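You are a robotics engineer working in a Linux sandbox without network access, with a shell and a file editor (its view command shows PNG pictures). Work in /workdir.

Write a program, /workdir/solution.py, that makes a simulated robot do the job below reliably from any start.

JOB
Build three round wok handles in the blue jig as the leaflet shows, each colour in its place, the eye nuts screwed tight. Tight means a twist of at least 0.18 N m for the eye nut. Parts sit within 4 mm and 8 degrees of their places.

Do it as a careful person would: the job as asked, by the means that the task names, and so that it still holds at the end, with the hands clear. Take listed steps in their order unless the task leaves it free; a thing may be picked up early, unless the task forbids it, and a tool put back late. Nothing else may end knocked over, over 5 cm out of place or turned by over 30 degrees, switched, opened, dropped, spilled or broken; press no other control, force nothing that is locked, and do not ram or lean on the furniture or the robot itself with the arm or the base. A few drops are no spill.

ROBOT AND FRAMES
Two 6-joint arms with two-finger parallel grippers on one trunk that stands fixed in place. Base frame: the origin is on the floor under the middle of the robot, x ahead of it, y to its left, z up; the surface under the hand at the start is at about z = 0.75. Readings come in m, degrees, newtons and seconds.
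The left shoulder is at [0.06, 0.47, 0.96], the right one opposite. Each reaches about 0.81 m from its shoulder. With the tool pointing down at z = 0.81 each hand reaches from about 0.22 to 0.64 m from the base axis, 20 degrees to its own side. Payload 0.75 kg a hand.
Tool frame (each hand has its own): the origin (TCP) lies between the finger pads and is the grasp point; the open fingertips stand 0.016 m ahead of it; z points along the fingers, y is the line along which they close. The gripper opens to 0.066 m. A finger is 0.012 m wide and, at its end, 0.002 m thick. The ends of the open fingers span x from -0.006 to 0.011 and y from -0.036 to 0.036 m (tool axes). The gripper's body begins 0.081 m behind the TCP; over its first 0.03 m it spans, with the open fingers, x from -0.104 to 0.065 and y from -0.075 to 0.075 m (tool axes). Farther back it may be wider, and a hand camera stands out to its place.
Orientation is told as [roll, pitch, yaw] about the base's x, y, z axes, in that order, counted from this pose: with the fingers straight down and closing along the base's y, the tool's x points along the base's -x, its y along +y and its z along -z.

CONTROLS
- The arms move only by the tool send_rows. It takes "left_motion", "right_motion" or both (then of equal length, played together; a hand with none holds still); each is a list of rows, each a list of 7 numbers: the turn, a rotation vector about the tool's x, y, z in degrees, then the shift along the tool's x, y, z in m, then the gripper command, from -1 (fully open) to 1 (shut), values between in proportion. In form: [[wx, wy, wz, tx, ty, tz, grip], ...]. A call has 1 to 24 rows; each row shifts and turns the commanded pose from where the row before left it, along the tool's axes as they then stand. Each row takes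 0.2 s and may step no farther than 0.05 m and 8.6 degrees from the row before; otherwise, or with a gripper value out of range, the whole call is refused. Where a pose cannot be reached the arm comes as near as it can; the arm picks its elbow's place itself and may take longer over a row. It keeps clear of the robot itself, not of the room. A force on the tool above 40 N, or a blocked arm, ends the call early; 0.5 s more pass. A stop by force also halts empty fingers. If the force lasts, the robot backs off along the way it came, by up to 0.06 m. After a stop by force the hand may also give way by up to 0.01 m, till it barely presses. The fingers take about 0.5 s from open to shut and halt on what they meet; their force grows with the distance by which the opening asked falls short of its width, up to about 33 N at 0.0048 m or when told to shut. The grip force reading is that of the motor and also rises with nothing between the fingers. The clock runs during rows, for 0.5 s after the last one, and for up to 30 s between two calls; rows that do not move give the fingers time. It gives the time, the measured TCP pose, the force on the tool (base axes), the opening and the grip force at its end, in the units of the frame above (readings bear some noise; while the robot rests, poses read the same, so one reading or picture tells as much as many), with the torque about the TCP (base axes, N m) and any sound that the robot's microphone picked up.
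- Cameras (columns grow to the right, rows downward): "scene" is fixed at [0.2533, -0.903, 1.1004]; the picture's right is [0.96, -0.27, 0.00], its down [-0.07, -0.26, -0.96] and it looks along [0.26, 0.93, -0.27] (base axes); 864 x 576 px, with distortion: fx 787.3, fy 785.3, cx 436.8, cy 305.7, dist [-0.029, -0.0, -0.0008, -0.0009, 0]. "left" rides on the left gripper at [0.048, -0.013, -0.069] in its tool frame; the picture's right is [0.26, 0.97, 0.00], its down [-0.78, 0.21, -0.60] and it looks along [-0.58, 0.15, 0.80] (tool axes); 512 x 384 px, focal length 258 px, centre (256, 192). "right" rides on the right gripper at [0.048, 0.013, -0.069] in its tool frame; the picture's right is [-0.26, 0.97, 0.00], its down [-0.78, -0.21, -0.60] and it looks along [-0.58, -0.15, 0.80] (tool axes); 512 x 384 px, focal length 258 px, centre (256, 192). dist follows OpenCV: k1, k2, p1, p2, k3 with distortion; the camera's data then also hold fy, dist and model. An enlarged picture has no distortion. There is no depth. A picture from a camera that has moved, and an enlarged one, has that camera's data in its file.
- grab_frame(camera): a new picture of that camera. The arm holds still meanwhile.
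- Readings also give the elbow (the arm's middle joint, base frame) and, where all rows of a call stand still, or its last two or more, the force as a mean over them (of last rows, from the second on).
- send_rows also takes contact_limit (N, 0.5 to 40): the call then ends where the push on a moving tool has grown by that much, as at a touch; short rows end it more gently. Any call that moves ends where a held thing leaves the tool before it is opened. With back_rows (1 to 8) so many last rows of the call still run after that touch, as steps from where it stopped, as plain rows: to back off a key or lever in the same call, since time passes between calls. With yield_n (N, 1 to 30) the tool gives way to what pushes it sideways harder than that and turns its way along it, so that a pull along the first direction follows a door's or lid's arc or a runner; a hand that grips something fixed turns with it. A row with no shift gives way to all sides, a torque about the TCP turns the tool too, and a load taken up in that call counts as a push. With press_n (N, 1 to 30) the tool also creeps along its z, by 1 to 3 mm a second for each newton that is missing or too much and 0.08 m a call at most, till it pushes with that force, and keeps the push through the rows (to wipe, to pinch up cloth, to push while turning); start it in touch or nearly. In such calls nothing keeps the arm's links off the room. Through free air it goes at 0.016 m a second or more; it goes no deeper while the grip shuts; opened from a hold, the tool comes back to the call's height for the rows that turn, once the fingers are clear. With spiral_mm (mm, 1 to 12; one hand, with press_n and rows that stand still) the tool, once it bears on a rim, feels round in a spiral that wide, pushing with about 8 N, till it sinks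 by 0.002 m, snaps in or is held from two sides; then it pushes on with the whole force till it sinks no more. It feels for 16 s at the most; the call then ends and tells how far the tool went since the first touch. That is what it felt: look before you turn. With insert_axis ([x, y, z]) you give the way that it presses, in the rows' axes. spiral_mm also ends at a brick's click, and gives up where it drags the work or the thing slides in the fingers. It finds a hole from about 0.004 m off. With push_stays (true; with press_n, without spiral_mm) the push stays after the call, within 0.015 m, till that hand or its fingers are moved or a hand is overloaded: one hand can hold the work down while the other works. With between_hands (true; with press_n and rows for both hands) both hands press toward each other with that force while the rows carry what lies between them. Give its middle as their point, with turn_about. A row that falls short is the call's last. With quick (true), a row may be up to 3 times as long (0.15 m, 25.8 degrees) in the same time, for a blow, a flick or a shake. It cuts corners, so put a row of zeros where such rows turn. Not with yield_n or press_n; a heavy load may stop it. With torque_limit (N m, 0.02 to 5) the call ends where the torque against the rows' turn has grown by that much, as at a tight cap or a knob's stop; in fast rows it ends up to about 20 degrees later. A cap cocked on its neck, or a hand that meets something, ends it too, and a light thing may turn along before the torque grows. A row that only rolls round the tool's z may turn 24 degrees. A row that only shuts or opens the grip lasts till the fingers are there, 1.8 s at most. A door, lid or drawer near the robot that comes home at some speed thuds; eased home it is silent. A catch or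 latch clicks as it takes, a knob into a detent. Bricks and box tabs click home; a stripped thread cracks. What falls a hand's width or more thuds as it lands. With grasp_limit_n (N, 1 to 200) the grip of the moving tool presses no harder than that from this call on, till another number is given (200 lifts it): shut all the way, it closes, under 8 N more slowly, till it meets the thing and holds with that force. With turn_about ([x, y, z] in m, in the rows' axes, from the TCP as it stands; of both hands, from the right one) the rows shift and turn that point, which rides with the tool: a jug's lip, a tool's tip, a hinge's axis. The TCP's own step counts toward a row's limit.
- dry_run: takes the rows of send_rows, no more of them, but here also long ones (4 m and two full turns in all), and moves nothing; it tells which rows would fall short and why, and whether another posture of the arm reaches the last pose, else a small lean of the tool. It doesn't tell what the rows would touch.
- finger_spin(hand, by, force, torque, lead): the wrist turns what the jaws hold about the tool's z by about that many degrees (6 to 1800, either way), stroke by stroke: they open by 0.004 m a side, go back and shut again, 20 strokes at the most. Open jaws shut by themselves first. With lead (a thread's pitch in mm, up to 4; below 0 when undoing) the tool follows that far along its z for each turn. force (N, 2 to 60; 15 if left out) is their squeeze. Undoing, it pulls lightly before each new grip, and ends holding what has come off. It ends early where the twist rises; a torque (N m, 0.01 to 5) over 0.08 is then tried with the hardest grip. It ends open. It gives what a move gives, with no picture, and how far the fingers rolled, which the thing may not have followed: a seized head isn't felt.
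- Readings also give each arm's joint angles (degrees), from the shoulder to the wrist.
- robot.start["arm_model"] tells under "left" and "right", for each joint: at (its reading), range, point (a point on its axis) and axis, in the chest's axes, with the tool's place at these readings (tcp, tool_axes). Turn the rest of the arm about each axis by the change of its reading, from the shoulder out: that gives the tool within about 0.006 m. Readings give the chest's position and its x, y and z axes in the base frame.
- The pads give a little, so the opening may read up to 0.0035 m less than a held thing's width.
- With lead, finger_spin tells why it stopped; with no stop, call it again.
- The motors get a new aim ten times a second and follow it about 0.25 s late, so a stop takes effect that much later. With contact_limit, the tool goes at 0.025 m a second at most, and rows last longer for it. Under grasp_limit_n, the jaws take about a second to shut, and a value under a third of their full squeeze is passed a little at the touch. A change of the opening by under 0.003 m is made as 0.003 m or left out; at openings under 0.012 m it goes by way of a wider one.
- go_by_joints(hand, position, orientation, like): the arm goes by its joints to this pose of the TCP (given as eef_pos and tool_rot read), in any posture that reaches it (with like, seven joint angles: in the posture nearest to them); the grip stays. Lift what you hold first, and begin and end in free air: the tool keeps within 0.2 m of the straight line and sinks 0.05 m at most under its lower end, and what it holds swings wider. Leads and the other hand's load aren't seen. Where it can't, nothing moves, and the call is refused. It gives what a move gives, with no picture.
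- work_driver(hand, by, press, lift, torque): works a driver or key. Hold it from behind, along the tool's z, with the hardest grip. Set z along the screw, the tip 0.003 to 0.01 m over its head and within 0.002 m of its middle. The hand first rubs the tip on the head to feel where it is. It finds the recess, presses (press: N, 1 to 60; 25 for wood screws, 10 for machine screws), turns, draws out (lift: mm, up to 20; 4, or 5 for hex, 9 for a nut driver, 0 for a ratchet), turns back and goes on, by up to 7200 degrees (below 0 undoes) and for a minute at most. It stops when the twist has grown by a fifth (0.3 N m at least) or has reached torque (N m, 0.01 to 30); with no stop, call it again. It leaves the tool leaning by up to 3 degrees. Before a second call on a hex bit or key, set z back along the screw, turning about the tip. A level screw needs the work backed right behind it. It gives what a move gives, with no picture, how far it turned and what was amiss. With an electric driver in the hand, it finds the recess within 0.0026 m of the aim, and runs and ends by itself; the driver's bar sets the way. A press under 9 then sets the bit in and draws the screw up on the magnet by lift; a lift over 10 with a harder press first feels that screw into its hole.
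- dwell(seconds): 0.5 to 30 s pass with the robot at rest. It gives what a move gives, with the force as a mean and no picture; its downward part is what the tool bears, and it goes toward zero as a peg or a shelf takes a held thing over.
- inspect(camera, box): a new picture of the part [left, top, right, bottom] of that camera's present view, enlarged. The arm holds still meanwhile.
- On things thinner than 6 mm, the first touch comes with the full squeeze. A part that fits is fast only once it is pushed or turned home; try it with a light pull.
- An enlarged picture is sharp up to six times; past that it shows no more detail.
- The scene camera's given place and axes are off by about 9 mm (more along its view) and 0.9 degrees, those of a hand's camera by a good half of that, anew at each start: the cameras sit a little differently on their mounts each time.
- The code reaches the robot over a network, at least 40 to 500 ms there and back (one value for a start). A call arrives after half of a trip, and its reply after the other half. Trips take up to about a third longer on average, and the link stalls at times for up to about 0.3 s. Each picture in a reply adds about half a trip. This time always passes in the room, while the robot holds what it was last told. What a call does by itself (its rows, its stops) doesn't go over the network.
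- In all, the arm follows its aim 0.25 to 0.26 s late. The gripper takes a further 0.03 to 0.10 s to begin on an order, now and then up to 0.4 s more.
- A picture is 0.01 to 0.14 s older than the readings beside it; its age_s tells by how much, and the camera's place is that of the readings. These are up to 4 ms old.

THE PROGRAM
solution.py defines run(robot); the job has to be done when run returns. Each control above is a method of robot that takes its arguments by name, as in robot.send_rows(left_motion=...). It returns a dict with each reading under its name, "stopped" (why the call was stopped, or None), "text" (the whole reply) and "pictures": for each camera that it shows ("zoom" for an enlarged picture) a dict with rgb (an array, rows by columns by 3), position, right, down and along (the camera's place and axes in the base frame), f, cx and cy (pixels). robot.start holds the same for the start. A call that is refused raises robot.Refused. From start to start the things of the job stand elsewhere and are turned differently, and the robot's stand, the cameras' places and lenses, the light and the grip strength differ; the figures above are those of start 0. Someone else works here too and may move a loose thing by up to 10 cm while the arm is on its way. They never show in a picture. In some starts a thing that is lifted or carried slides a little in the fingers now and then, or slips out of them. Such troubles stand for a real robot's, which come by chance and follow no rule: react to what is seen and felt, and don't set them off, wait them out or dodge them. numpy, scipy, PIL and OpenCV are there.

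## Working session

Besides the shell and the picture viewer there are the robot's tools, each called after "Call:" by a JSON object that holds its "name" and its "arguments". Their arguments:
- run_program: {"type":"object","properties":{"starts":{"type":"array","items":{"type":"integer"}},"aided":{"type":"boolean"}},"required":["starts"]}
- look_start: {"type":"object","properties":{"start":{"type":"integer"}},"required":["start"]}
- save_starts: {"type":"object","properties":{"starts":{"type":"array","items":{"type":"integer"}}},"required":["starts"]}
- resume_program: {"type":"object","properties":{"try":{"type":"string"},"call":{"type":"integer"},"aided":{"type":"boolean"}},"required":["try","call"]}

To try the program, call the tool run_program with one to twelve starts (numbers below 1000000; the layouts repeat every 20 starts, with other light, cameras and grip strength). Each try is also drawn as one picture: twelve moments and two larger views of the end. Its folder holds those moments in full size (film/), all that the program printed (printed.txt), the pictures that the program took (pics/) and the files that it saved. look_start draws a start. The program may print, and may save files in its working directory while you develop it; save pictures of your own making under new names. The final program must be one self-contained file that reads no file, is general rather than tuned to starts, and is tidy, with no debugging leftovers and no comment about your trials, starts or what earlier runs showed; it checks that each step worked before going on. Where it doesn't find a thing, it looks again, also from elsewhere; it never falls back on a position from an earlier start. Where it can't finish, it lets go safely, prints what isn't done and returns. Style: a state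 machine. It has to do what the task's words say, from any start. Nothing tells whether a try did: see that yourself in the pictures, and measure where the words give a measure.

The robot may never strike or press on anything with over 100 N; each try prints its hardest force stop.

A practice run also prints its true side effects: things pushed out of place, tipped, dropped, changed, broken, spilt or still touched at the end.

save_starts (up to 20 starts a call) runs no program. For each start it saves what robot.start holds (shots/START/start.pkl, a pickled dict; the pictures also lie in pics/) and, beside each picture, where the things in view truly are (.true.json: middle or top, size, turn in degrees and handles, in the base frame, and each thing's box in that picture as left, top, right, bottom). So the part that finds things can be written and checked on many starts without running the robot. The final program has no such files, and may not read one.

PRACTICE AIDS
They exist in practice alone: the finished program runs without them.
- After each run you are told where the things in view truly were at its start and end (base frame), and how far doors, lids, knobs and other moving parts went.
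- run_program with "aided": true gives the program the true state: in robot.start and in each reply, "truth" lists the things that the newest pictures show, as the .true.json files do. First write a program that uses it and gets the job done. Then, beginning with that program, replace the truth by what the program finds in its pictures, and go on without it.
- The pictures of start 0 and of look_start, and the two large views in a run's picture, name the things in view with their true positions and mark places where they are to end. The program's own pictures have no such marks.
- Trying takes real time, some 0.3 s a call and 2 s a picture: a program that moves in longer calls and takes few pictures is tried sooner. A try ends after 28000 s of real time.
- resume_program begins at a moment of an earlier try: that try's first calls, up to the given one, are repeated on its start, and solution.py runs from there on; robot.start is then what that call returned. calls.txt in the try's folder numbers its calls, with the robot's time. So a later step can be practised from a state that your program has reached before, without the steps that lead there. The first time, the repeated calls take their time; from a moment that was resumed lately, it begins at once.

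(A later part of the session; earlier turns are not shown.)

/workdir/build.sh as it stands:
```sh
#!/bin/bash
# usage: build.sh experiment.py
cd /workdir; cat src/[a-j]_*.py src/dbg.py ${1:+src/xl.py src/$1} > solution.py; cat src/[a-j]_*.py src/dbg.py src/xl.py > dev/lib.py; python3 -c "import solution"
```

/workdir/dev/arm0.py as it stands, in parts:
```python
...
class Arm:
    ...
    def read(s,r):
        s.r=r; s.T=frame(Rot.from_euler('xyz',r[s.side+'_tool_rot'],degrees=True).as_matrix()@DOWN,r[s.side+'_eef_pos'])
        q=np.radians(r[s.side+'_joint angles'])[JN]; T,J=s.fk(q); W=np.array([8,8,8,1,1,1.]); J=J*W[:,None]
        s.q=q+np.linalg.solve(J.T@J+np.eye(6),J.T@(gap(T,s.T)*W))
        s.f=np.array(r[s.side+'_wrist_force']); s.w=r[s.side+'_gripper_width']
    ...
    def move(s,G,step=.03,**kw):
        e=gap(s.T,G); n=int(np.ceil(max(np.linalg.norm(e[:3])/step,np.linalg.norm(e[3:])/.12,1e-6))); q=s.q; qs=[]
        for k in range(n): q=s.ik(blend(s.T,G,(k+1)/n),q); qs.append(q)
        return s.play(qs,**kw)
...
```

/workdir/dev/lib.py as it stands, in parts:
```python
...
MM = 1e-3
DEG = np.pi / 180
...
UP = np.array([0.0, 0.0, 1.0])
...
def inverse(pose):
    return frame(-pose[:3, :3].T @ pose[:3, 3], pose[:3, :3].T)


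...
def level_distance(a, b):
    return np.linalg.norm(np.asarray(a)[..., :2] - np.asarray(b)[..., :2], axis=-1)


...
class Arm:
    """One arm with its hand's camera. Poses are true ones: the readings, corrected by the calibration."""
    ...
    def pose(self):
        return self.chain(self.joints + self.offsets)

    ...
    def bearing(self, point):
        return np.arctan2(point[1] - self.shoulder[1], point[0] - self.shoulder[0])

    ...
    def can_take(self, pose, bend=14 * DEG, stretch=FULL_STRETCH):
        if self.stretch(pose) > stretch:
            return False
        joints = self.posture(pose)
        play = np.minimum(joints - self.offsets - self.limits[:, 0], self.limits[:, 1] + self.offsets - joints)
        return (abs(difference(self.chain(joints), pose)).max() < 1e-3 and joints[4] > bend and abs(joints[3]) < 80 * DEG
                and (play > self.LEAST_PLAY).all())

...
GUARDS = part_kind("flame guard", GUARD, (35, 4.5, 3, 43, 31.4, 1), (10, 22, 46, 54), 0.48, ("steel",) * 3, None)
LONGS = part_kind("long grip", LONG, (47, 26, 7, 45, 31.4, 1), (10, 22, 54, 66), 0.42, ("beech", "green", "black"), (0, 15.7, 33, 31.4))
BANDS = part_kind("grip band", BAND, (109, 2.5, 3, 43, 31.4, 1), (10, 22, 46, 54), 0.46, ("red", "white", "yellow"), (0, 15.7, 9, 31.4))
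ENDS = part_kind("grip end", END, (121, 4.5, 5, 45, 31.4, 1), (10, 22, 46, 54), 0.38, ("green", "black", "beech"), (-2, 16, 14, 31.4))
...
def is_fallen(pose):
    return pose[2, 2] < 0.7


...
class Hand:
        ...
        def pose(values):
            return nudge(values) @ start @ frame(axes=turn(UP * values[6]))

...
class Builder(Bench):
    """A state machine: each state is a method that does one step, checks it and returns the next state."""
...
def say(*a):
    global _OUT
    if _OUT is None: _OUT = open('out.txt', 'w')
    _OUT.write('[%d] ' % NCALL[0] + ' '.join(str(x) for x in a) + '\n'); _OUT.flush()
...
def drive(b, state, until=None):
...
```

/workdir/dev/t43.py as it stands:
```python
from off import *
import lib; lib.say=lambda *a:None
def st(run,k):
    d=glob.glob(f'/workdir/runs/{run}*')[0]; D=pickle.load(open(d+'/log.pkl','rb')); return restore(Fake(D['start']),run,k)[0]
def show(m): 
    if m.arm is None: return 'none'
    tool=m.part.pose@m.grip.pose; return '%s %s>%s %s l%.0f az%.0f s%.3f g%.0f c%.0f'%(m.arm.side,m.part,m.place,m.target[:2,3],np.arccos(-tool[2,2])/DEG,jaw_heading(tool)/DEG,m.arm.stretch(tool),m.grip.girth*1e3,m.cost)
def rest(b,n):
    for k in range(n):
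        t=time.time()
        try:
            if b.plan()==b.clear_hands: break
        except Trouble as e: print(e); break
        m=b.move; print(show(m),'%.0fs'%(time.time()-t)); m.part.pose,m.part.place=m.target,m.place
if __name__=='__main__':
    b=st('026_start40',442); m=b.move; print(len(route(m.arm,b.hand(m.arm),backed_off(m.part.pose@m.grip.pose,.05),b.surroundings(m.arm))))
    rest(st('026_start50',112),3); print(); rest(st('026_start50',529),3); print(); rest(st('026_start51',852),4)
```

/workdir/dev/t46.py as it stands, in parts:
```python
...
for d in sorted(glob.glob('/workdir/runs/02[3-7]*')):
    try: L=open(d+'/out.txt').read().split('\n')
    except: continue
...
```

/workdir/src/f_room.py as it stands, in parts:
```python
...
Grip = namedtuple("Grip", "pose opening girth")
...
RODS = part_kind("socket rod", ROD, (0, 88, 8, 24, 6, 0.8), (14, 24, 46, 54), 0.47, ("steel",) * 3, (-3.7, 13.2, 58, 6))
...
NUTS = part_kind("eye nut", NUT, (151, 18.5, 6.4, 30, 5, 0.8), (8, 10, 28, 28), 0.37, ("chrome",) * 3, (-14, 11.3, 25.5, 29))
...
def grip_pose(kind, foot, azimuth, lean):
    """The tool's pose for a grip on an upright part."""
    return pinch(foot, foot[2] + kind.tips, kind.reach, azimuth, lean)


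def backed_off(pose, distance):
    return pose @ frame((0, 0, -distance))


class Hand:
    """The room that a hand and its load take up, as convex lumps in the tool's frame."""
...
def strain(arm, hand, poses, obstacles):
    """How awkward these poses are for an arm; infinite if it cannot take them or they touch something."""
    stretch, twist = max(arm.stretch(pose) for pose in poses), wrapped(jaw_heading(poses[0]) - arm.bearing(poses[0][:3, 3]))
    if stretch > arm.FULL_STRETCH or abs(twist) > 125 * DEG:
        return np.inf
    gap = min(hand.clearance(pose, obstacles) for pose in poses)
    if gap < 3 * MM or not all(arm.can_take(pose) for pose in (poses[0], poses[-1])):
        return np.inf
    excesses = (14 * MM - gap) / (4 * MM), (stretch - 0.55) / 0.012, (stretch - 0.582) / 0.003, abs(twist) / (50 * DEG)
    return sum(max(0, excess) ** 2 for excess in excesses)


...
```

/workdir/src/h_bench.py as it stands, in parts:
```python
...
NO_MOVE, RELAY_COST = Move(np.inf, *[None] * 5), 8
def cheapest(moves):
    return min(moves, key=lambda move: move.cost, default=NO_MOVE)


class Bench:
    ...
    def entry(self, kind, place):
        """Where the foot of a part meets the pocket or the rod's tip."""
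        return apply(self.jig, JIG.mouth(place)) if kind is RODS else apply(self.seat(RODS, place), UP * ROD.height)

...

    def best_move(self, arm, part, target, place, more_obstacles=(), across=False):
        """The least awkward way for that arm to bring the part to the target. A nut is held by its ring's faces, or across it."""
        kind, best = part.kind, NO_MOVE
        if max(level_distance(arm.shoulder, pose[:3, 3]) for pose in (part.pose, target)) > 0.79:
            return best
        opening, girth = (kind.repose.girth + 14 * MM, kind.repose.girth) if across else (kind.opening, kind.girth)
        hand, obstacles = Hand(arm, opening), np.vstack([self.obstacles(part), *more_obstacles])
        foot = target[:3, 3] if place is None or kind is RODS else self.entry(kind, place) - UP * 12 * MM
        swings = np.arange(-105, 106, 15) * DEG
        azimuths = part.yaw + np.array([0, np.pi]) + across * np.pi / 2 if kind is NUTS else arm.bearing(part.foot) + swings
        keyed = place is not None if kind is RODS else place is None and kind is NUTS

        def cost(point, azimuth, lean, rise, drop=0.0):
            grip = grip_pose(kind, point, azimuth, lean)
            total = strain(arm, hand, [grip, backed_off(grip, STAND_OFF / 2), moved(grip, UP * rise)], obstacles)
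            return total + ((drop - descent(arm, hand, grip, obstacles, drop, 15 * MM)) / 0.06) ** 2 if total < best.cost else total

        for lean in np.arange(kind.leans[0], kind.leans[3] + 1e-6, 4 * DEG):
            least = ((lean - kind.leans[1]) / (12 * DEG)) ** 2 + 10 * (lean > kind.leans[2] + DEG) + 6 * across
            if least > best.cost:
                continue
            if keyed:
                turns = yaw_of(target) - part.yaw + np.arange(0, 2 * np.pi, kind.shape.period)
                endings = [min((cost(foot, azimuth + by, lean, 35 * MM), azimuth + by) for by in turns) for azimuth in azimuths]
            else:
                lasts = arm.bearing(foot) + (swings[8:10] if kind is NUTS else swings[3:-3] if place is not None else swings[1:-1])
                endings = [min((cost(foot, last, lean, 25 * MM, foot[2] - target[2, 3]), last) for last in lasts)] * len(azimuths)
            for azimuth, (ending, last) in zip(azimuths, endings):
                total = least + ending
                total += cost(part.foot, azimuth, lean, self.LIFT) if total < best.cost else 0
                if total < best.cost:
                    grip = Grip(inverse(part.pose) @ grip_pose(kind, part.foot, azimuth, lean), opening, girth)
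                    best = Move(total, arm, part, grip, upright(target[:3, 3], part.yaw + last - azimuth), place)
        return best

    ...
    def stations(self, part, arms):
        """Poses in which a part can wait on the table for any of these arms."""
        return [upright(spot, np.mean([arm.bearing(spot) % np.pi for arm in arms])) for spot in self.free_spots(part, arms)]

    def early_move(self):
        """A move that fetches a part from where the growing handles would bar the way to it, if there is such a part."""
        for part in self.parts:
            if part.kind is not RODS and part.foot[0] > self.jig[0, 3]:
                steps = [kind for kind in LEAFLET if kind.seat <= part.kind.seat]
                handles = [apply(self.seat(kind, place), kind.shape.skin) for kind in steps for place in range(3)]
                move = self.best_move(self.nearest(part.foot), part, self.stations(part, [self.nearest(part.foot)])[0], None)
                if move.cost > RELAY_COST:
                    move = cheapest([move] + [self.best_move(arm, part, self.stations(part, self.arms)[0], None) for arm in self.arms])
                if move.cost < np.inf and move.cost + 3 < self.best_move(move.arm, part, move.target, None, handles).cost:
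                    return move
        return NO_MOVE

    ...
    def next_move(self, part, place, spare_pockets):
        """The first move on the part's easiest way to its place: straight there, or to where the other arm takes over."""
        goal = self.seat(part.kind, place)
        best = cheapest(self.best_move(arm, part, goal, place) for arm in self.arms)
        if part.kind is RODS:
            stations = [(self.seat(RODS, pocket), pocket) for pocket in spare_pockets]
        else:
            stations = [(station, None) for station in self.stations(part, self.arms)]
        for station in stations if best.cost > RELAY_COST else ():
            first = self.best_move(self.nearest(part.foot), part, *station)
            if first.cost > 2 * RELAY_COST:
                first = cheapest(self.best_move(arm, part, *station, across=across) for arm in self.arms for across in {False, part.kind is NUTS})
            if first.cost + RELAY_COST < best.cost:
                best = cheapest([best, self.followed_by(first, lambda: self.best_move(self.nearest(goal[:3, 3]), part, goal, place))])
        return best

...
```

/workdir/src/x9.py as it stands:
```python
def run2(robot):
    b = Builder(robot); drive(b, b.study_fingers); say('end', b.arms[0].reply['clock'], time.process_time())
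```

```bash
cd /workdir && python3 - <<'E'
p='src/f_room.py'; s=open(p).read()
old='''def backed_off(pose, distance):'''
new='''def held_in_cramped_room(kind):
    """The kind with the grip for where room is short: across a nut's ring, or else higher up and with the jaws less wide."""
    if kind is NUTS:
        return kind._replace(opening=kind.repose.girth + 14 * MM, girth=kind.repose.girth)
    return kind._replace(tips=max(kind.tips, 0.45 * kind.shape.height), opening=kind.opening - 5 * MM)


def backed_off(pose, distance):'''
assert old in s; s=s.replace(old,new)
old='''    if gap < 3 * MM or not all(arm.can_take(pose) for pose in (poses[0], poses[-1])):
        return np.inf
    excesses = (14 * MM - gap) / (4 * MM), (stretch - 0.55) / 0.012, (stretch - 0.582) / 0.003, abs(twist) / (50 * DEG)
'''
new='''    if gap < MM or not all(arm.can_take(pose) for pose in (poses[0], poses[-1])):
        return np.inf
    excesses = 3.5 - gap / (4 * MM), 6 - gap / (0.5 * MM), (stretch - 0.55) / 0.012, (stretch - 0.582) / 0.003, abs(twist) / (50 * DEG)
'''
assert old in s; s=s.replace(old,new)
open(p,'w').write(s)
p='src/h_bench.py'; s=open(p).read()
old=s[s.index('    def best_move('):s.index('        keyed = place')]
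new='''    def best_move(self, arm, part, target, place, more_obstacles=(), cramped=False):
        """The least awkward way for that arm to bring the part to the target."""
        kind, held, best = part.kind, held_in_cramped_room(part.kind) if cramped else part.kind, NO_MOVE
        if max(level_distance(arm.shoulder, pose[:3, 3]) for pose in (part.pose, target)) > 0.79:
            return best
        hand, obstacles = Hand(arm, held.opening), np.vstack([self.obstacles(part), *more_obstacles])
        foot = target[:3, 3] if place is None or kind is RODS else self.entry(kind, place) - UP * 12 * MM
        swings = np.arange(-105, 106, 15) * DEG
        if kind is NUTS:
            azimuths = part.yaw + np.array([0, np.pi]) + cramped * np.pi / 2
        else:
            azimuths = arm.bearing(part.foot) + (np.r_[swings, swings + 7.5 * DEG] if cramped else swings)
'''
s=s.replace(old,new)
s=s.replace("grip = grip_pose(kind, point, azimuth, lean)","grip = grip_pose(held, point, azimuth, lean)")
s=s.replace("+ 6 * across","+ 6 * cramped")
s=s.replace("grip = Grip(inverse(part.pose) @ grip_pose(kind, part.foot, azimuth, lean), opening, girth)","grip = Grip(inverse(part.pose) @ grip_pose(held, part.foot, azimuth, lean), held.opening, held.girth)")
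old='''    def early_move(self):'''
new='''    def any_move(self, part, target, place):
        """The best move of the part to the target, by either arm and with either grip."""
        return cheapest(self.best_move(arm, part, target, place, cramped=cramped) for arm in self.arms for cramped in (False, True))

    def early_move(self):'''
s=s.replace(old,new)
old="move = cheapest([move] + [self.best_move(arm, part, self.stations(part, self.arms)[0], None) for arm in self.arms])"
new="move = cheapest([move, self.any_move(part, self.stations(part, self.arms)[0], None)])"
assert old in s; s=s.replace(old,new)
old="first = cheapest(self.best_move(arm, part, *station, across=across) for arm in self.arms for across in {False, part.kind is NUTS})"
new="first = self.any_move(part, *station)"
assert old in s; s=s.replace(old,new)
open(p,'w').write(s)
E
./build.sh x9.py; cat > dev/t50.py <<'E'
from t43 import *
rest(st('027_start70',122),3); print(); rest(st('027_start70',367),2); print(); rest(st('026_start50',112),2); print(); rest(st('026_start51',852),2)
E
cd dev; python3 t50.py
```

```text
right steel flame guard>None [0.31 0.  ] l34 az13 s0.581 g31 c25 5s
right beech grip end>None [ 0.31 -0.22] l30 az21 s0.555 g31 c3 6s
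left steel socket rod>1 [ 0.5  -0.03] l38 az-34 s0.477 g6 c10 15s

the steel flame guard is out of both hands' reach

right beech grip end>None [0.31 0.  ] l54 az47 s0.576 g31 c37 9s
left steel socket rod>1 [ 0.49 -0.03] l38 az-34 s0.476 g6 c10 15s

right chrome eye nut>None [0.35 0.  ] l24 az2 s0.465 g29 c20 4s
left chrome eye nut>0 [0.5  0.06] l24 az-90 s0.485 g5 c2 0s
```

```bash
cd /workdir && cat > src/x13.py <<'E'
def run2(robot):
    """Recovery practice: the jaws are opened on purpose during some carries."""
    b = Builder(robot); rng = np.random.default_rng(int(np.asarray(robot.start['pictures']['left']['rgb']).sum())); st = dict(n=None, drops=0)
    send, grasp = Arm.send, Builder.grasp
    def send2(arm, rows, **o):
        if st['n'] is not None and b.in_hand is not None and arm is b.move.arm:
            if st['n'] < len(rows):
                n = max(0, min(st['n'], len(rows) - 3)); rows = [r[:6] + [arm.grip - 2 * (n <= k < n + 3) * .8] for k, r in enumerate(rows)]
                say('DROP', b.move.part, 'row', st['n'], 'of', len(rows), arm.pose[:3, 3]); st['n'] = None; st['drops'] += 1
            else: st['n'] -= len(rows)
        return send(arm, rows, **o)
    def grasp2(self):
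        self.troubles = min(self.troubles, 9); st['n'] = None
        p = {RODS.name: .08, GUARDS.name: .4, LONGS.name: .3, BANDS.name: .3, ENDS.name: .4, NUTS.name: .4}[self.move.part.kind.name]
        if not is_fallen(self.move.part.pose) and rng.random() < p: st['n'] = int(rng.integers(7, 19))
        return grasp(self)
    grasp2.__name__ = 'grasp'; Arm.send, Builder.grasp = send2, grasp2; Builder.MOST_TROUBLES = 13; Builder.MOST_SEARCHES = 2
    Builder.start_thread0 = Builder.start_thread
    drive(b, b.study_fingers); say('end', b.arms[0].reply['clock'], time.process_time())
E
./build.sh x13.py
```

```text
(no output)
```

Call:
{"name": "run_program", "arguments": {"starts": [62,63,64,65,66,67,68,69], "aided": true}}

```text
start 62: the program ran to its end; ended at 1422 s after 540 calls; force stops 0; side effects: none; picture: runs/028_start62/film.png
truly, at the start (base frame, m): socket rod middle [0.623, 0.285, 0.834], turned -90.0 degrees; flame guard middle [0.554, 0.341, 0.756], turned -87.0 degrees; beech long grip middle [0.597, -0.297, 0.781], turned -122.0 degrees; red grip band middle [0.355, 0.055, 0.756], turned -101.0 degrees; green grip end middle [0.413, -0.387, 0.765], turned -61.0 degrees; socket rod middle [0.623, 0.225, 0.834], turned -90.0 degrees; flame guard middle [0.537, 0.258, 0.756], turned -103.0 degrees; green long grip middle [0.627, -0.4, 0.781], turned -78.0 degrees; white grip band middle [0.466, 0.291, 0.756], turned -77.0 degrees; black grip end middle [0.534, -0.301, 0.765], turned -69.0 degrees; socket rod middle [0.623, 0.165, 0.834], turned -90.0 degrees; flame guard middle [0.605, 0.05, 0.756], turned -117.0 degrees; black long grip middle [0.632, -0.204, 0.781], turned -80.0 degrees; yellow grip band middle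 [0.443, 0.144, 0.756], turned -107.0 degrees; beech grip end middle [0.427, -0.113, 0.765], turned -81.0 degrees; eye nut middle [0.363, -0.177, 0.77], turned -57.0 degrees
truly, at the end (base frame, m): socket rod middle [0.498, -0.115, 0.836], turned -90.0 degrees; flame guard middle [0.498, 0.055, 0.797], turned -132.0 degrees; beech long grip middle [0.597, -0.297, 0.781], turned -122.0 degrees; red grip band middle [0.355, 0.055, 0.756], turned -101.0 degrees; green grip end middle [0.413, -0.387, 0.765], turned -61.0 degrees; socket rod middle [0.498, -0.03, 0.836], turned -90.0 degrees; flame guard middle [0.498, -0.03, 0.797], turned -171.0 degrees; green long grip middle [0.543, -0.358, 0.765], turned -30.0 degrees; white grip band middle [0.466, 0.291, 0.756], turned -77.0 degrees; black grip end middle [0.534, -0.301, 0.765], turned -69.0 degrees; socket rod middle [0.498, 0.055, 0.836], turned -91.0 degrees; flame guard middle [0.498, -0.115, 0.797], turned 164.0 degrees; black long grip middle [0.498, -0.115, 0.834], turned -82.0 degrees; yellow grip band middle [0.443, 0.144, 0.756], turned -107.0 degrees; beech grip end middle [0.427, -0.113, 0.765], turned -81.0 degrees; eye nut middle [0.363, -0.177, 0.77], turned -57.0 degrees
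The steel socket rod is at place 2.
The steel socket rod is at place 3.
The steel socket rod is at place 2.
The steel socket rod is at place 1.
Trouble: the steel flame guard is not in the fingers
Trouble: the steel flame guard is not on its seat
The steel flame guard is at place 3.
The steel flame guard is at place 2.
The steel flame guard is at place 1.
Trouble: the black long grip is not in the fingers
Trouble: the black long grip is not on its seat
The black long grip is at place 3.
Trouble: the green long grip is not in the fingers
Trouble: the green long grip is not on its seat
Trouble: the green long grip is out of both hands' reach
Trouble: the green long grip is out of both hands' reach
Trouble: the green long grip is out of both hands' reach
Trouble: the green long grip is out of both hands' reach
Trouble: the green long grip is out of both hands' reach
Trouble: the green long grip is out of both hands' reach
Trouble: the green long grip is out of both hands' reach
Not done: long grip at place 1, long grip at place 2, grip band at place 1, grip band at place 2, grip band at place 3, grip end at place 1, grip end at place 2, grip end at place 3, eye nut at place 1, eye nut at place 2, eye nut at place 3.

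start 63: the program ran to its end; ended at 2613 s after 1154 calls; force stops 0; side effects: none; picture: runs/028_start63/film.png
truly, at the start (base frame, m): socket rod middle [0.623, 0.285, 0.834], turned -90.0 degrees; flame guard middle [0.539, 0.294, 0.756], turned -74.0 degrees; beech long grip middle [0.625, -0.273, 0.781], turned -105.0 degrees; red grip band middle [0.337, 0.032, 0.756], turned -119.0 degrees; green grip end middle [0.628, -0.345, 0.765], turned -87.0 degrees; socket rod middle [0.623, 0.225, 0.834], turned -90.0 degrees; flame guard middle [0.534, 0.217, 0.756], turned -93.0 degrees; green long grip middle [0.545, -0.413, 0.781], turned -87.0 degrees; white grip band middle [0.332, 0.273, 0.756], turned -89.0 degrees; black grip end middle [0.557, -0.332, 0.765], turned -85.0 degrees; socket rod middle [0.623, 0.165, 0.834], turned -90.0 degrees; flame guard middle [0.424, 0.089, 0.756], turned -79.0 degrees; black long grip middle [0.593, -0.154, 0.781], turned -112.0 degrees; yellow grip band middle [0.463, 0.192, 0.756], turned -85.0 degrees; beech grip end middle [0.405, -0.252, 0.765], turned -112.0 degrees; eye nut middle [0.326, -0.196, 0.77], turned -68.0 degrees
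truly, at the end (base frame, m): socket rod middle [0.498, -0.115, 0.836], turned -92.0 degrees; flame guard middle [0.499, 0.055, 0.797], turned -126.0 degrees; beech long grip middle [0.499, 0.055, 0.834], turned -55.0 degrees; red grip band middle [0.499, 0.055, 0.871], turned -116.0 degrees; green grip end middle [0.499, 0.055, 0.892], turned -30.0 degrees; socket rod middle [0.498, -0.03, 0.836], turned -93.0 degrees; flame guard middle [0.498, -0.03, 0.797], turned -110.0 degrees; green long grip middle [0.498, -0.03, 0.834], turned -44.0 degrees; white grip band middle [0.498, -0.03, 0.871], turned -57.0 degrees; black grip end middle [0.498, -0.03, 0.892], turned -46.0 degrees; socket rod middle [0.498, 0.055, 0.836], turned -93.0 degrees; flame guard middle [0.498, -0.115, 0.797], turned -115.0 degrees; black long grip middle [0.498, -0.115, 0.834], turned -130.0 degrees; yellow grip band middle [0.498, -0.115, 0.871], turned -145.0 degrees; beech grip end middle [0.498, -0.115, 0.892], turned -114.0 degrees; eye nut middle [0.498, -0.03, 0.927], turned -162.0 degrees
The steel socket rod is at place 2.
The steel socket rod is at place 3.
The steel socket rod is at place 2.
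The steel socket rod is at place 1.
The steel flame guard is at place 3.
The steel flame guard is at place 2.
The steel flame guard is at place 1.
Trouble: the black long grip is not in the fingers
Trouble: the black long grip is not on its seat
The black long grip is at place 3.
The green long grip is at place 2.
The beech long grip is at place 1.
The yellow grip band is at place 3.
The white grip band is at place 2.
Trouble: the red grip band is not in the fingers
Trouble: the red grip band is not on its seat
Trouble: the red grip band is not in the fingers
Trouble: the red grip band is not on its seat
Trouble: the red grip band is not in the fingers
Trouble: the red grip band is not on its seat
The red grip band is at place 1.
The beech grip end is at place 3.
Trouble: the black grip end is not in the fingers
Trouble: the black grip end is not on its seat
Trouble: the black grip end is not in the fingers
Trouble: the black grip end is not in the fingers
Trouble: the black grip end is not on its seat
The black grip end is at place 2.
The green grip end is at place 1.
Trouble: the chrome eye nut is not in the fingers
The chrome eye nut at place 3 is tight.
The chrome eye nut at place 2 is tight.
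The chrome eye nut at place 1 is tight.
The three handles are built.

start 64: the program ran to its end; ended at 1263 s after 353 calls; force stops 0; side effects: none; picture: runs/028_start64/film.png
truly, at the start (base frame, m): socket rod middle [0.623, 0.285, 0.834], turned -90.0 degrees; flame guard middle [0.558, 0.342, 0.756], turned -69.0 degrees; beech long grip middle [0.605, -0.277, 0.781], turned -119.0 degrees; red grip band middle [0.349, 0.079, 0.756], turned -128.0 degrees; green grip end middle [0.543, -0.358, 0.765], turned -106.0 degrees; socket rod middle [0.623, 0.225, 0.834], turned -90.0 degrees; flame guard middle [0.527, 0.216, 0.756], turned -84.0 degrees; green long grip middle [0.721, -0.309, 0.781], turned -107.0 degrees; white grip band middle [0.396, 0.156, 0.756], turned -65.0 degrees; black grip end middle [0.549, -0.291, 0.765], turned -75.0 degrees; socket rod middle [0.623, 0.165, 0.834], turned -90.0 degrees; flame guard middle [0.578, 0.087, 0.756], turned -68.0 degrees; black long grip middle [0.638, -0.17, 0.781], turned -121.0 degrees; yellow grip band middle [0.35, 0.232, 0.756], turned -75.0 degrees; beech grip end middle [0.595, -0.093, 0.765], turned -124.0 degrees; eye nut middle [0.48, -0.238, 0.77], turned -104.0 degrees
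truly, at the end (base frame, m): socket rod middle [0.498, -0.115, 0.836], turned -90.0 degrees; flame guard middle [0.558, 0.342, 0.756], turned -69.0 degrees; beech long grip middle [0.605, -0.277, 0.781], turned -119.0 degrees; red grip band middle [0.349, 0.079, 0.756], turned -128.0 degrees; green grip end middle [0.543, -0.358, 0.765], turned -106.0 degrees; socket rod middle [0.704, 0.284, 0.758], turned 157.0 degrees; flame guard middle [0.527, 0.216, 0.756], turned -84.0 degrees; green long grip middle [0.721, -0.309, 0.781], turned -107.0 degrees; white grip band middle [0.396, 0.156, 0.756], turned -65.0 degrees; black grip end middle [0.549, -0.291, 0.765], turned -75.0 degrees; socket rod middle [0.623, 0.165, 0.834], turned -90.0 degrees; flame guard middle [0.425, 0.286, 0.756], turned -119.0 degrees; black long grip middle [0.638, -0.17, 0.781], turned -121.0 degrees; yellow grip band middle [0.35, 0.232, 0.756], turned -75.0 degrees; beech grip end middle [0.371, -0.177, 0.765], turned -163.0 degrees; eye nut middle [0.48, -0.238, 0.77], turned -104.0 degrees
The steel socket rod is at place 2.
The steel socket rod is at place 3.
Trouble: the steel socket rod is not in the fingers
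Trouble: the steel socket rod is not on its seat
Trouble: the steel socket rod is out of both hands' reach
Trouble: the steel socket rod is out of both hands' reach
Trouble: the steel socket rod is out of both hands' reach
Trouble: the steel socket rod is out of both hands' reach
Trouble: the steel socket rod is out of both hands' reach
Trouble: the steel socket rod is out of both hands' reach
Trouble: the steel socket rod is out of both hands' reach
Trouble: the steel socket rod is out of both hands' reach
Trouble: the steel socket rod is out of both hands' reach
Trouble: the steel socket rod is out of both hands' reach
Trouble: the steel socket rod is out of both hands' reach
Not done: socket rod at place 1, socket rod at place 2, flame guard at place 1, flame guard at place 2, flame guard at place 3, long grip at place 1, long grip at place 2, long grip at place 3, grip band at place 1, grip band at place 2, grip band at place 3, grip end at place 1, grip end at place 2, grip end at place 3, eye nut at place 1, eye nut at place 2, eye nut at place 3.

start 65: the program ran to its end; ended at 1226 s after 352 calls; force stops 0; side effects: none; picture: runs/028_start65/film.png
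truly, at the start (base frame, m): socket rod middle [0.623, 0.285, 0.834], turned -90.0 degrees; flame guard middle [0.406, 0.245, 0.756], turned -115.0 degrees; beech long grip middle [0.587, -0.261, 0.781], turned -121.0 degrees; red grip band middle [0.368, 0.021, 0.756], turned -95.0 degrees; green grip end middle [0.516, -0.371, 0.765], turned -55.0 degrees; socket rod middle [0.623, 0.225, 0.834], turned -90.0 degrees; flame guard middle [0.543, 0.241, 0.756], turned -117.0 degrees; green long grip middle [0.709, -0.321, 0.781], turned -64.0 degrees; white grip band middle [0.45, 0.338, 0.756], turned -72.0 degrees; black grip end middle [0.456, -0.31, 0.765], turned -67.0 degrees; socket rod middle [0.623, 0.165, 0.834], turned -90.0 degrees; flame guard middle [0.401, 0.141, 0.756], turned -89.0 degrees; black long grip middle [0.642, -0.201, 0.781], turned -124.0 degrees; yellow grip band middle [0.544, 0.159, 0.756], turned -125.0 degrees; beech grip end middle [0.489, -0.236, 0.765], turned -98.0 degrees; eye nut middle [0.378, -0.152, 0.77], turned -124.0 degrees
truly, at the end (base frame, m): socket rod middle [0.498, -0.115, 0.836], turned -88.0 degrees; flame guard middle [0.406, 0.245, 0.756], turned -115.0 degrees; beech long grip middle [0.587, -0.261, 0.781], turned -121.0 degrees; red grip band middle [0.368, 0.021, 0.756], turned -95.0 degrees; green grip end middle [0.516, -0.371, 0.765], turned -55.0 degrees; socket rod middle [0.653, 0.296, 0.769], turned 19.0 degrees; flame guard middle [0.482, 0.246, 0.756], turned -114.0 degrees; green long grip middle [0.709, -0.321, 0.781], turned -64.0 degrees; white grip band middle [0.45, 0.338, 0.756], turned -72.0 degrees; black grip end middle [0.456, -0.31, 0.765], turned -67.0 degrees; socket rod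 middle [0.623, 0.165, 0.834], turned -90.0 degrees; flame guard middle [0.401, 0.141, 0.756], turned -89.0 degrees; black long grip middle [0.642, -0.201, 0.781], turned -124.0 degrees; yellow grip band middle [0.544, 0.159, 0.756], turned -125.0 degrees; beech grip end middle [0.489, -0.236, 0.765], turned -98.0 degrees; eye nut middle [0.378, -0.152, 0.77], turned -124.0 degrees
The steel socket rod is at place 2.
The steel socket rod is at place 3.
Trouble: the steel socket rod is not in the fingers
Trouble: the steel socket rod is not on its seat
Not in sight: steel socket rod
Trouble: the steel socket rod is out of both hands' reach
Trouble: the steel socket rod is out of both hands' reach
Trouble: the steel socket rod is out of both hands' reach
Trouble: the steel socket rod is out of both hands' reach
Trouble: the steel socket rod is out of both hands' reach
Trouble: the steel socket rod is out of both hands' reach
Trouble: the steel socket rod is out of both hands' reach
Trouble: the steel socket rod is out of both hands' reach
Trouble: the steel socket rod is out of both hands' reach
Trouble: the steel socket rod is not where it was
Trouble: the steel socket rod is out of both hands' reach
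Not done: socket rod at place 1, socket rod at place 2, flame guard at place 1, flame guard at place 2, flame guard at place 3, long grip at place 1, long grip at place 2, long grip at place 3, grip band at place 1, grip band at place 2, grip band at place 3, grip end at place 1, grip end at place 2, grip end at place 3, eye nut at place 1, eye nut at place 2, eye nut at place 3.

start 66: the program ran to its end; ended at 962 s after 379 calls; force stops 0; side effects: none; picture: runs/028_start66/film.png
truly, at the start (base frame, m): socket rod middle [0.623, 0.285, 0.834], turned -90.0 degrees; flame guard middle [0.529, 0.305, 0.756], turned -75.0 degrees; beech long grip middle [0.665, -0.222, 0.781], turned -103.0 degrees; red grip band middle [0.586, 0.046, 0.756], turned -58.0 degrees; green grip end middle [0.521, -0.405, 0.765], turned -106.0 degrees; socket rod middle [0.623, 0.225, 0.834], turned -90.0 degrees; flame guard middle [0.418, 0.096, 0.756], turned -96.0 degrees; green long grip middle [0.586, -0.394, 0.781], turned -117.0 degrees; white grip band middle [0.406, 0.255, 0.756], turned -74.0 degrees; black grip end middle [0.474, -0.203, 0.765], turned -66.0 degrees; socket rod middle [0.623, 0.165, 0.834], turned -90.0 degrees; flame guard middle [0.543, 0.19, 0.756], turned -56.0 degrees; black long grip middle [0.616, -0.204, 0.781], turned -93.0 degrees; yellow grip band middle [0.425, 0.18, 0.756], turned -104.0 degrees; beech grip end middle [0.54, -0.255, 0.765], turned -59.0 degrees; eye nut middle [0.379, -0.173, 0.77], turned -129.0 degrees
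truly, at the end (base frame, m): socket rod middle [0.498, -0.115, 0.836], turned -90.0 degrees; flame guard middle [0.529, 0.305, 0.756], turned -75.0 degrees; beech long grip middle [0.665, -0.222, 0.781], turned -103.0 degrees; red grip band middle [0.305, -0.001, 0.756], turned -112.0 degrees; green grip end middle [0.521, -0.405, 0.765], turned -106.0 degrees; socket rod middle [0.498, -0.03, 0.836], turned -90.0 degrees; flame guard middle [0.498, -0.115, 0.797], turned -120.0 degrees; green long grip middle [0.586, -0.394, 0.781], turned -117.0 degrees; white grip band middle [0.406, 0.255, 0.756], turned -74.0 degrees; black grip end middle [0.474, -0.203, 0.765], turned -66.0 degrees; socket rod middle [0.498, 0.055, 0.836], turned -90.0 degrees; flame guard middle [0.434, 0.103, 0.756], turned -85.0 degrees; black long grip middle [0.616, -0.204, 0.781], turned -93.0 degrees; yellow grip band middle [0.425, 0.18, 0.756], turned -104.0 degrees; beech grip end middle [0.54, -0.255, 0.765], turned -59.0 degrees; eye nut middle [0.379, -0.173, 0.77], turned -129.0 degrees
The steel socket rod is at place 2.
The steel socket rod is at place 3.
The steel socket rod is at place 2.
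The steel socket rod is at place 1.
Trouble: the steel flame guard is not where it was
The steel flame guard is at place 3.
Trouble: the steel flame guard is not in the fingers
Trouble: the steel flame guard is not on its seat
Not in sight: steel flame guard
Not in sight: steel flame guard
Not done: flame guard at place 1, flame guard at place 2, long grip at place 1, long grip at place 2, long grip at place 3, grip band at place 1, grip band at place 2, grip band at place 3, grip end at place 1, grip end at place 2, grip end at place 3, eye nut at place 1, eye nut at place 2, eye nut at place 3.

start 67: the program ran to its end; ended at 3668 s after 1586 calls; force stops 1, the hardest at 40 N; side effects: none; picture: runs/028_start67/film.png
truly, at the start (base frame, m): socket rod middle [0.623, 0.285, 0.834], turned -90.0 degrees; flame guard middle [0.544, 0.333, 0.756], turned -101.0 degrees; beech long grip middle [0.589, -0.215, 0.781], turned -95.0 degrees; red grip band middle [0.435, 0.099, 0.756], turned -116.0 degrees; green grip end middle [0.416, -0.293, 0.765], turned -90.0 degrees; socket rod middle [0.623, 0.225, 0.834], turned -90.0 degrees; flame guard middle [0.552, 0.262, 0.756], turned -79.0 degrees; green long grip middle [0.713, -0.358, 0.781], turned -65.0 degrees; white grip band middle [0.399, 0.2, 0.756], turned -80.0 degrees; black grip end middle [0.537, -0.273, 0.765], turned -101.0 degrees; socket rod middle [0.623, 0.165, 0.834], turned -90.0 degrees; flame guard middle [0.562, 0.183, 0.756], turned -88.0 degrees; black long grip middle [0.586, -0.135, 0.781], turned -73.0 degrees; yellow grip band middle [0.578, 0.111, 0.756], turned -55.0 degrees; beech grip end middle [0.537, -0.213, 0.765], turned -102.0 degrees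; eye nut middle [0.459, -0.216, 0.77], turned -60.0 degrees
truly, at the end (base frame, m): socket rod middle [0.498, -0.115, 0.836], turned -94.0 degrees; flame guard middle [0.498, -0.115, 0.797], turned 125.0 degrees; beech long grip middle [0.498, 0.055, 0.834], turned -58.0 degrees; red grip band middle [0.498, 0.055, 0.871], turned -150.0 degrees; green grip end middle [0.498, 0.055, 0.892], turned -150.0 degrees; socket rod middle [0.498, -0.03, 0.836], turned -93.0 degrees; flame guard middle [0.498, 0.055, 0.797], turned -134.0 degrees; green long grip middle [0.499, -0.03, 0.834], turned -35.0 degrees; white grip band middle [0.499, -0.03, 0.871], turned -157.0 degrees; black grip end middle [0.498, -0.03, 0.892], turned -85.0 degrees; socket rod middle [0.498, 0.055, 0.836], turned -93.0 degrees; flame guard middle [0.499, -0.03, 0.797], turned -123.0 degrees; black long grip middle [0.498, -0.115, 0.834], turned -60.0 degrees; yellow grip band middle [0.498, -0.115, 0.871], turned -168.0 degrees; beech grip end middle [0.498, -0.115, 0.892], turned -144.0 degrees; eye nut middle [0.498, 0.055, 0.927], turned -70.0 degrees
The steel socket rod is at place 2.
The steel socket rod is at place 3.
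The steel socket rod is at place 2.
The steel socket rod is at place 1.
Trouble: the steel flame guard is not in the fingers
Trouble: the steel flame guard is not in the fingers
Trouble: the steel flame guard is not on its seat
Trouble: the steel flame guard is not in the fingers
Trouble: the steel flame guard is not in the fingers
Trouble: the steel flame guard is not on its seat
Trouble: the steel flame guard is not in the fingers
Trouble: the steel flame guard is not on its seat
Trouble: the steel flame guard is not in the fingers
Trouble: the steel flame guard is not on its seat
Trouble: the steel flame guard is not in the fingers
Trouble: the steel flame guard is not on its seat
The steel flame guard is at place 3.
The steel flame guard is at place 2.
The steel flame guard is at place 1.
The black long grip is at place 3.
Trouble: the green long grip is not in the fingers
Trouble: the green long grip is not on its seat
The green long grip is at place 2.
Trouble: the beech long grip is not in the fingers
The beech long grip is at place 1.
Trouble: the yellow grip band is not in the fingers
Trouble: the yellow grip band is not on its seat
The yellow grip band is at place 3.
The white grip band is at place 2.
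The red grip band is at place 1.
The beech grip end is at place 3.
The black grip end is at place 2.
The green grip end is at place 1.
Trouble: the chrome eye nut is not in the fingers
Trouble: the chrome eye nut is not on its rod
Trouble: the chrome eye nut is not in the fingers
Trouble: the chrome eye nut is not in the fingers
The chrome eye nut at place 3 is tight.
The chrome eye nut at place 2 is tight.
The chrome eye nut at place 1 is tight.
The three handles are built.

start 68: the program ran to its end; ended at 2852 s after 1178 calls; force stops 0; side effects: none; picture: runs/028_start68/film.png
truly, at the start (base frame, m): socket rod middle [0.623, 0.285, 0.834], turned -90.0 degrees; flame guard middle [0.532, 0.32, 0.756], turned -68.0 degrees; beech long grip middle [0.737, -0.236, 0.781], turned -95.0 degrees; red grip band middle [0.548, 0.159, 0.756], turned -69.0 degrees; green grip end middle [0.459, -0.343, 0.765], turned -100.0 degrees; socket rod middle [0.623, 0.225, 0.834], turned -90.0 degrees; flame guard middle [0.534, 0.232, 0.756], turned -76.0 degrees; green long grip middle [0.628, -0.378, 0.781], turned -59.0 degrees; white grip band middle [0.394, 0.249, 0.756], turned -51.0 degrees; black grip end middle [0.602, -0.316, 0.765], turned -95.0 degrees; socket rod middle [0.623, 0.165, 0.834], turned -90.0 degrees; flame guard middle [0.647, 0.095, 0.756], turned -74.0 degrees; black long grip middle [0.617, -0.204, 0.781], turned -116.0 degrees; yellow grip band middle [0.417, 0.196, 0.756], turned -88.0 degrees; beech grip end middle [0.593, -0.141, 0.765], turned -61.0 degrees; eye nut middle [0.35, -0.206, 0.77], turned -117.0 degrees
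truly, at the end (base frame, m): socket rod middle [0.498, -0.115, 0.836], turned -94.0 degrees; flame guard middle [0.498, 0.055, 0.797], turned -108.0 degrees; beech long grip middle [0.498, 0.055, 0.834], turned -79.0 degrees; red grip band middle [0.498, 0.055, 0.871], turned -79.0 degrees; green grip end middle [0.498, 0.055, 0.892], turned -131.0 degrees; socket rod middle [0.498, -0.03, 0.836], turned -94.0 degrees; flame guard middle [0.498, -0.03, 0.797], turned -126.0 degrees; green long grip middle [0.498, -0.03, 0.834], turned -37.0 degrees; white grip band middle [0.498, -0.03, 0.871], turned -35.0 degrees; black grip end middle [0.498, -0.03, 0.892], turned -80.0 degrees; socket rod middle [0.498, 0.055, 0.836], turned -90.0 degrees; flame guard middle [0.497, -0.115, 0.797], turned 113.0 degrees; black long grip middle [0.497, -0.115, 0.834], turned -139.0 degrees; yellow grip band middle [0.497, -0.115, 0.871], turned 170.0 degrees; beech grip end middle [0.497, -0.115, 0.892], turned -108.0 degrees; eye nut middle [0.498, -0.115, 0.927], turned -166.0 degrees
The steel socket rod is at place 2.
The steel socket rod is at place 3.
The steel socket rod is at place 2.
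The steel socket rod is at place 1.
The steel flame guard is at place 3.
The steel flame guard is at place 2.
The steel flame guard is at place 1.
The black long grip is at place 3.
Trouble: the green long grip is not in the fingers
Trouble: the green long grip is not on its seat
The green long grip is at place 2.
The beech long grip is at place 1.
Trouble: the yellow grip band is not in the fingers
Trouble: the yellow grip band is not on its seat
The yellow grip band is at place 3.
The white grip band is at place 2.
The red grip band is at place 1.
Trouble: the beech grip end is not in the fingers
Trouble: the beech grip end is not on its seat
Trouble: the beech grip end is not in the fingers
Trouble: the beech grip end is not on its seat
The beech grip end is at place 3.
Trouble: the black grip end is not in the fingers
Trouble: the black grip end is not on its seat
The black grip end is at place 2.
The green grip end is at place 1.
The chrome eye nut at place 3 is tight.
The chrome eye nut at place 2 is tight.
Trouble: the chrome eye nut is not in the fingers
Trouble: the chrome eye nut is not on its rod
Trouble: the right arm is stopped on its way
Trouble: the right arm is stopped on its way
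Not done: eye nut at place 1.

start 69: the program ran to its end; ended at 1830 s after 802 calls; force stops 0; side effects: none; picture: runs/028_start69/film.png
truly, at the start (base frame, m): socket rod middle [0.623, 0.285, 0.834], turned -90.0 degrees; flame guard middle [0.554, 0.32, 0.756], turned -87.0 degrees; beech long grip middle [0.633, -0.299, 0.781], turned -114.0 degrees; red grip band middle [0.373, 0.049, 0.756], turned -119.0 degrees; green grip end middle [0.539, -0.402, 0.765], turned -102.0 degrees; socket rod middle [0.623, 0.225, 0.834], turned -90.0 degrees; flame guard middle [0.552, 0.232, 0.756], turned -86.0 degrees; green long grip middle [0.666, -0.363, 0.781], turned -104.0 degrees; white grip band middle [0.412, 0.248, 0.756], turned -98.0 degrees; black grip end middle [0.563, -0.321, 0.765], turned -119.0 degrees; socket rod middle [0.623, 0.165, 0.834], turned -90.0 degrees; flame guard middle [0.614, 0.086, 0.756], turned -69.0 degrees; black long grip middle [0.61, -0.113, 0.781], turned -99.0 degrees; yellow grip band middle [0.438, 0.169, 0.756], turned -75.0 degrees; beech grip end middle [0.561, -0.194, 0.765], turned -62.0 degrees; eye nut middle [0.448, -0.224, 0.77], turned -98.0 degrees
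truly, at the end (base frame, m): socket rod middle [0.498, -0.115, 0.836], turned -90.0 degrees; flame guard middle [0.497, -0.03, 0.797], turned -70.0 degrees; beech long grip middle [0.498, 0.056, 0.834], turned -57.0 degrees; red grip band middle [0.498, 0.055, 0.871], turned -110.0 degrees; green grip end middle [0.499, 0.055, 0.892], turned -16.0 degrees; socket rod middle [0.498, -0.03, 0.836], turned -90.0 degrees; flame guard middle [0.498, -0.115, 0.797], turned -156.0 degrees; green long grip middle [0.498, -0.03, 0.834], turned -85.0 degrees; white grip band middle [0.498, -0.03, 0.871], turned -70.0 degrees; black grip end middle [0.498, -0.03, 0.892], turned -75.0 degrees; socket rod middle [0.498, 0.055, 0.836], turned -90.0 degrees; flame guard middle [0.498, 0.055, 0.797], turned -78.0 degrees; black long grip middle [0.498, -0.115, 0.834], turned -122.0 degrees; yellow grip band middle [0.498, -0.115, 0.871], turned -129.0 degrees; beech grip end middle [0.498, -0.115, 0.892], turned -6.0 degrees; eye nut middle [0.412, -0.22, 0.756], turned -97.0 degrees
The steel socket rod is at place 2.
The steel socket rod is at place 3.
The steel socket rod is at place 2.
The steel socket rod is at place 1.
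The steel flame guard is at place 3.
Trouble: the steel flame guard is not where it was
Trouble: the steel flame guard is not in the fingers
Trouble: the steel flame guard is not on its seat
The steel flame guard is at place 2.
The steel flame guard is at place 1.
The black long grip is at place 3.
The green long grip is at place 2.
The beech long grip is at place 1.
Trouble: the yellow grip band is not in the fingers
The yellow grip band is at place 3.
Trouble: the white grip band is not in the fingers
Trouble: the white grip band is not on its seat
The white grip band is at place 2.
The red grip band is at place 1.
The beech grip end is at place 3.
The black grip end is at place 2.
The green grip end is at place 1.
Trouble: the chrome eye nut is not in the fingers
Trouble: the chrome eye nut is not on its rod
Trouble: the chrome eye nut is not in the fingers
Trouble: the chrome eye nut is out of both hands' reach
Trouble: the chrome eye nut is out of both hands' reach
Trouble: the chrome eye nut is out of both hands' reach
Trouble: the chrome eye nut is out of both hands' reach
Not done: eye nut at place 1, eye nut at place 2, eye nut at place 3.
```

```bash
cd /workdir; cat > dev/drops.py <<'E'
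from off import *
import re
for d in sorted(glob.glob(f'/workdir/runs/{sys.argv[1]}*')):
    L=open(d+'/out.txt').read().split('\n'); print(d[-7:])
    for i,l in enumerate(L):
        if 'DROP' in l:
            j=next((k for k in range(i+1,len(L)) if ' truth ' in L[k]),None)
            f=[m.split('found')[1].split('[')[1].replace(']','') for m in L[i:j] if 'found' in m] if j else ''
            t=L[j].split('truth')[1] if j else ''
            print(' ',l.replace('DROP','').replace('steel ','').replace('chrome ','')[:38].split(' row')[0], l[l.rindex('['):][:19], '|', re.sub(r'[\[\]()]','',t),'|',re.sub(' +',' ',f[0]) if f else 'NOT FOUND')
E
cd dev; python3 drops.py 028
```

```text
start62
  [235]  flame guard [ 0.3  -0.02  0.81] |  0.335, -0.05, 0.756, -165.0, 0, 0.75, 0.762 | NOT FOUND
  [379]  black long grip [ 0.63 -0.21  0.82] |  0.629, -0.206, 0.781, -81.0, 0, 0.75, 0.812 |  632.98 -204.95 780. -0 0.68
  [435]  green long grip [ 0.63 -0.4   0.83] |  0.498, -0.115, 0.834, -82.0, 0, 0.803, 0.865 | NOT FOUND
start63
  [278]  black long grip [ 0.59 -0.16  0.82] |  0.588, -0.156, 0.781, -113.0, 0, 0.75, 0.812 |  588.95 -156.1 780. -0 0.64
  [446]  red grip band [0.34 0.03 0.81] |  0.498, -0.03, 0.871, -44.0, 0, 0.865, 0.877 | 382.99 78.34 756. -0 0.52
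  [478]  red grip band [0.38 0.08 0.81] |  0.498, -0.03, 0.871, -44.0, 0, 0.865, 0.877 | 381.84 80.4 756. 0 0.54
  [510]  red grip band [0.38 0.08 0.81] |  0.498, -0.03, 0.871, -44.0, 0, 0.865, 0.877 | 380.71 79.16 756. 0 0.51
  [585]  black grip end [ 0.55 -0.33  0.81] |  0.498, -0.115, 0.892, -105.0, 0, 0.877, 0.907 | NOT FOUND
  [653]  black grip end [ 0.53 -0.29  0.77] |  0.533, -0.293, 0.765, -77.0, 0, 0.75, 0.78 |  534.68 -293.48 765. -0 0.50
  [678]  black grip end [ 0.53 -0.29  0.81] |  0.498, -0.115, 0.892, -105.0, 0, 0.877, 0.907 | NOT FOUND
  [796]  eye nut [ 0.46 -0.25  0.79] |  0.326, -0.196, 0.77, -68.0, 0, 0.75, 0.79 |  463.11 -252.91 770. 58 0.45
start64
  [188]  socket rod [0.62 0.22 0.89] |  0.498, -0.115, 0.836, -90.0, 0, 0.756, 0.916 | NOT FOUND
start65
  [143]  socket rod [0.62 0.22 0.89] |  0.498, -0.115, 0.836, -88.0, 0, 0.756, 0.916 | NOT FOUND
start66
  [277]  flame guard [0.54 0.2  0.81] |  0.498, -0.115, 0.797, -120.0, 0, 0.791, 0.803 | NOT FOUND
start67
  [270]  flame guard [0.54 0.33 0.81] |  0.562, 0.183, 0.756, -88.0, 0, 0.75, 0.762 | NOT FOUND
  [355]  flame guard [ 0.31 -0.    0.81] |  0.34, -0.042, 0.756, -148.0, 0, 0.75, 0.762 | NOT FOUND
  [426]  flame guard [ 0.34 -0.05  0.77] |  0.34, -0.042, 0.756, -147.0, 0, 0.75, 0.762 | 338.06 -46.34 756. -0 0.71
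  [453]  flame guard [ 0.34 -0.05  0.81] |  0.34, -0.043, 0.756, -147.0, 0, 0.75, 0.762 | NOT FOUND
  [522]  flame guard [ 0.34 -0.05  0.81] |  0.354, -0.07, 0.756, -147.0, 0, 0.75, 0.762 | NOT FOUND
  [590]  flame guard [ 0.35 -0.07  0.81] |  0.376, -0.103, 0.756, -145.0, 0, 0.75, 0.762 |  372.94 -106.55 756. 0 0.67
  [621]  flame guard [ 0.37 -0.11  0.81] |  0.38, -0.109, 0.756, -153.0, 0, 0.75, 0.762 |  376.77 -113.26 756. -0 0.70
  [754]  green long grip [ 0.71 -0.36  0.82] |  0.498, -0.115, 0.834, -51.0, 0, 0.803, 0.865 | NOT FOUND
  [847]  beech long grip [ 0.59 -0.22  0.79] |  0.58, -0.218, 0.781, -107.0, 0, 0.75, 0.812 |  576.72 -221.53 780. 0 0.62
  [916]  yellow grip band [0.31 0.13 0.8 ] |  0.435, 0.099, 0.756, -116.0, 0, 0.75, 0.762 | NOT FOUND
  [1123]  eye nut [ 0.34 -0.19  0.82] |  0.459, -0.216, 0.77, -60.0, 0, 0.75, 0.79 |  384.3 -159.88 756.46 FALLEN -141 0.50
start68
  [348]  green long grip [ 0.63 -0.38  0.83] |  0.498, -0.115, 0.834, -104.0, 0, 0.803, 0.865 | NOT FOUND
  [494]  yellow grip band [0.31 0.   0.8 ] |  0.333, -0.057, 0.756, -135.0, 0, 0.75, 0.762 | NOT FOUND
  [644]  beech grip end [ 0.31 -0.12  0.81] |  0.377, -0.156, 0.765, -39.0, 0, 0.75, 0.78 |  387.97 -158.68 765. -0 0.55
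  [679]  beech grip end [ 0.38 -0.16  0.81] |  0.414, -0.174, 0.765, -43.0, 0, 0.75, 0.78 |  424.1 -177.09 765. 0 0.47
  [732]  black grip end [ 0.6  -0.32  0.81] |  0.498, -0.115, 0.892, -72.0, 0, 0.877, 0.907 | NOT FOUND
  [1088]  eye nut [0.31 0.   0.82] |  0.498, -0.115, 0.927, -166.0, 0, 0.907, 0.947 | NOT FOUND
start69
  [276]  flame guard [0.59 0.39 0.81] |  0.498, -0.115, 0.797, -156.0, 0, 0.791, 0.803 | NOT FOUND
  [475]  yellow grip band [0.44 0.17 0.81] |  0.373, 0.049, 0.756, -119.0, 0, 0.75, 0.762 | 269.64 66.57 756. 0 0.59
  [528]  white grip band [0.42 0.25 0.81] |  0.498, -0.115, 0.871, -129.0, 0, 0.865, 0.877 | NOT FOUND
  [727]  eye nut [ 0.42 -0.18  0.82] |  0.448, -0.224, 0.77, -98.0, 0, 0.75, 0.79 |  421.27 -184.14 770. 57 0.43
  [758]  eye nut [ 0.45 -0.23  0.79] |  0.412, -0.22, 0.756, -97.0, 103, 0.741, 0.771 |  416.14 -223.04 756.46 FALLEN -97 0.56
```

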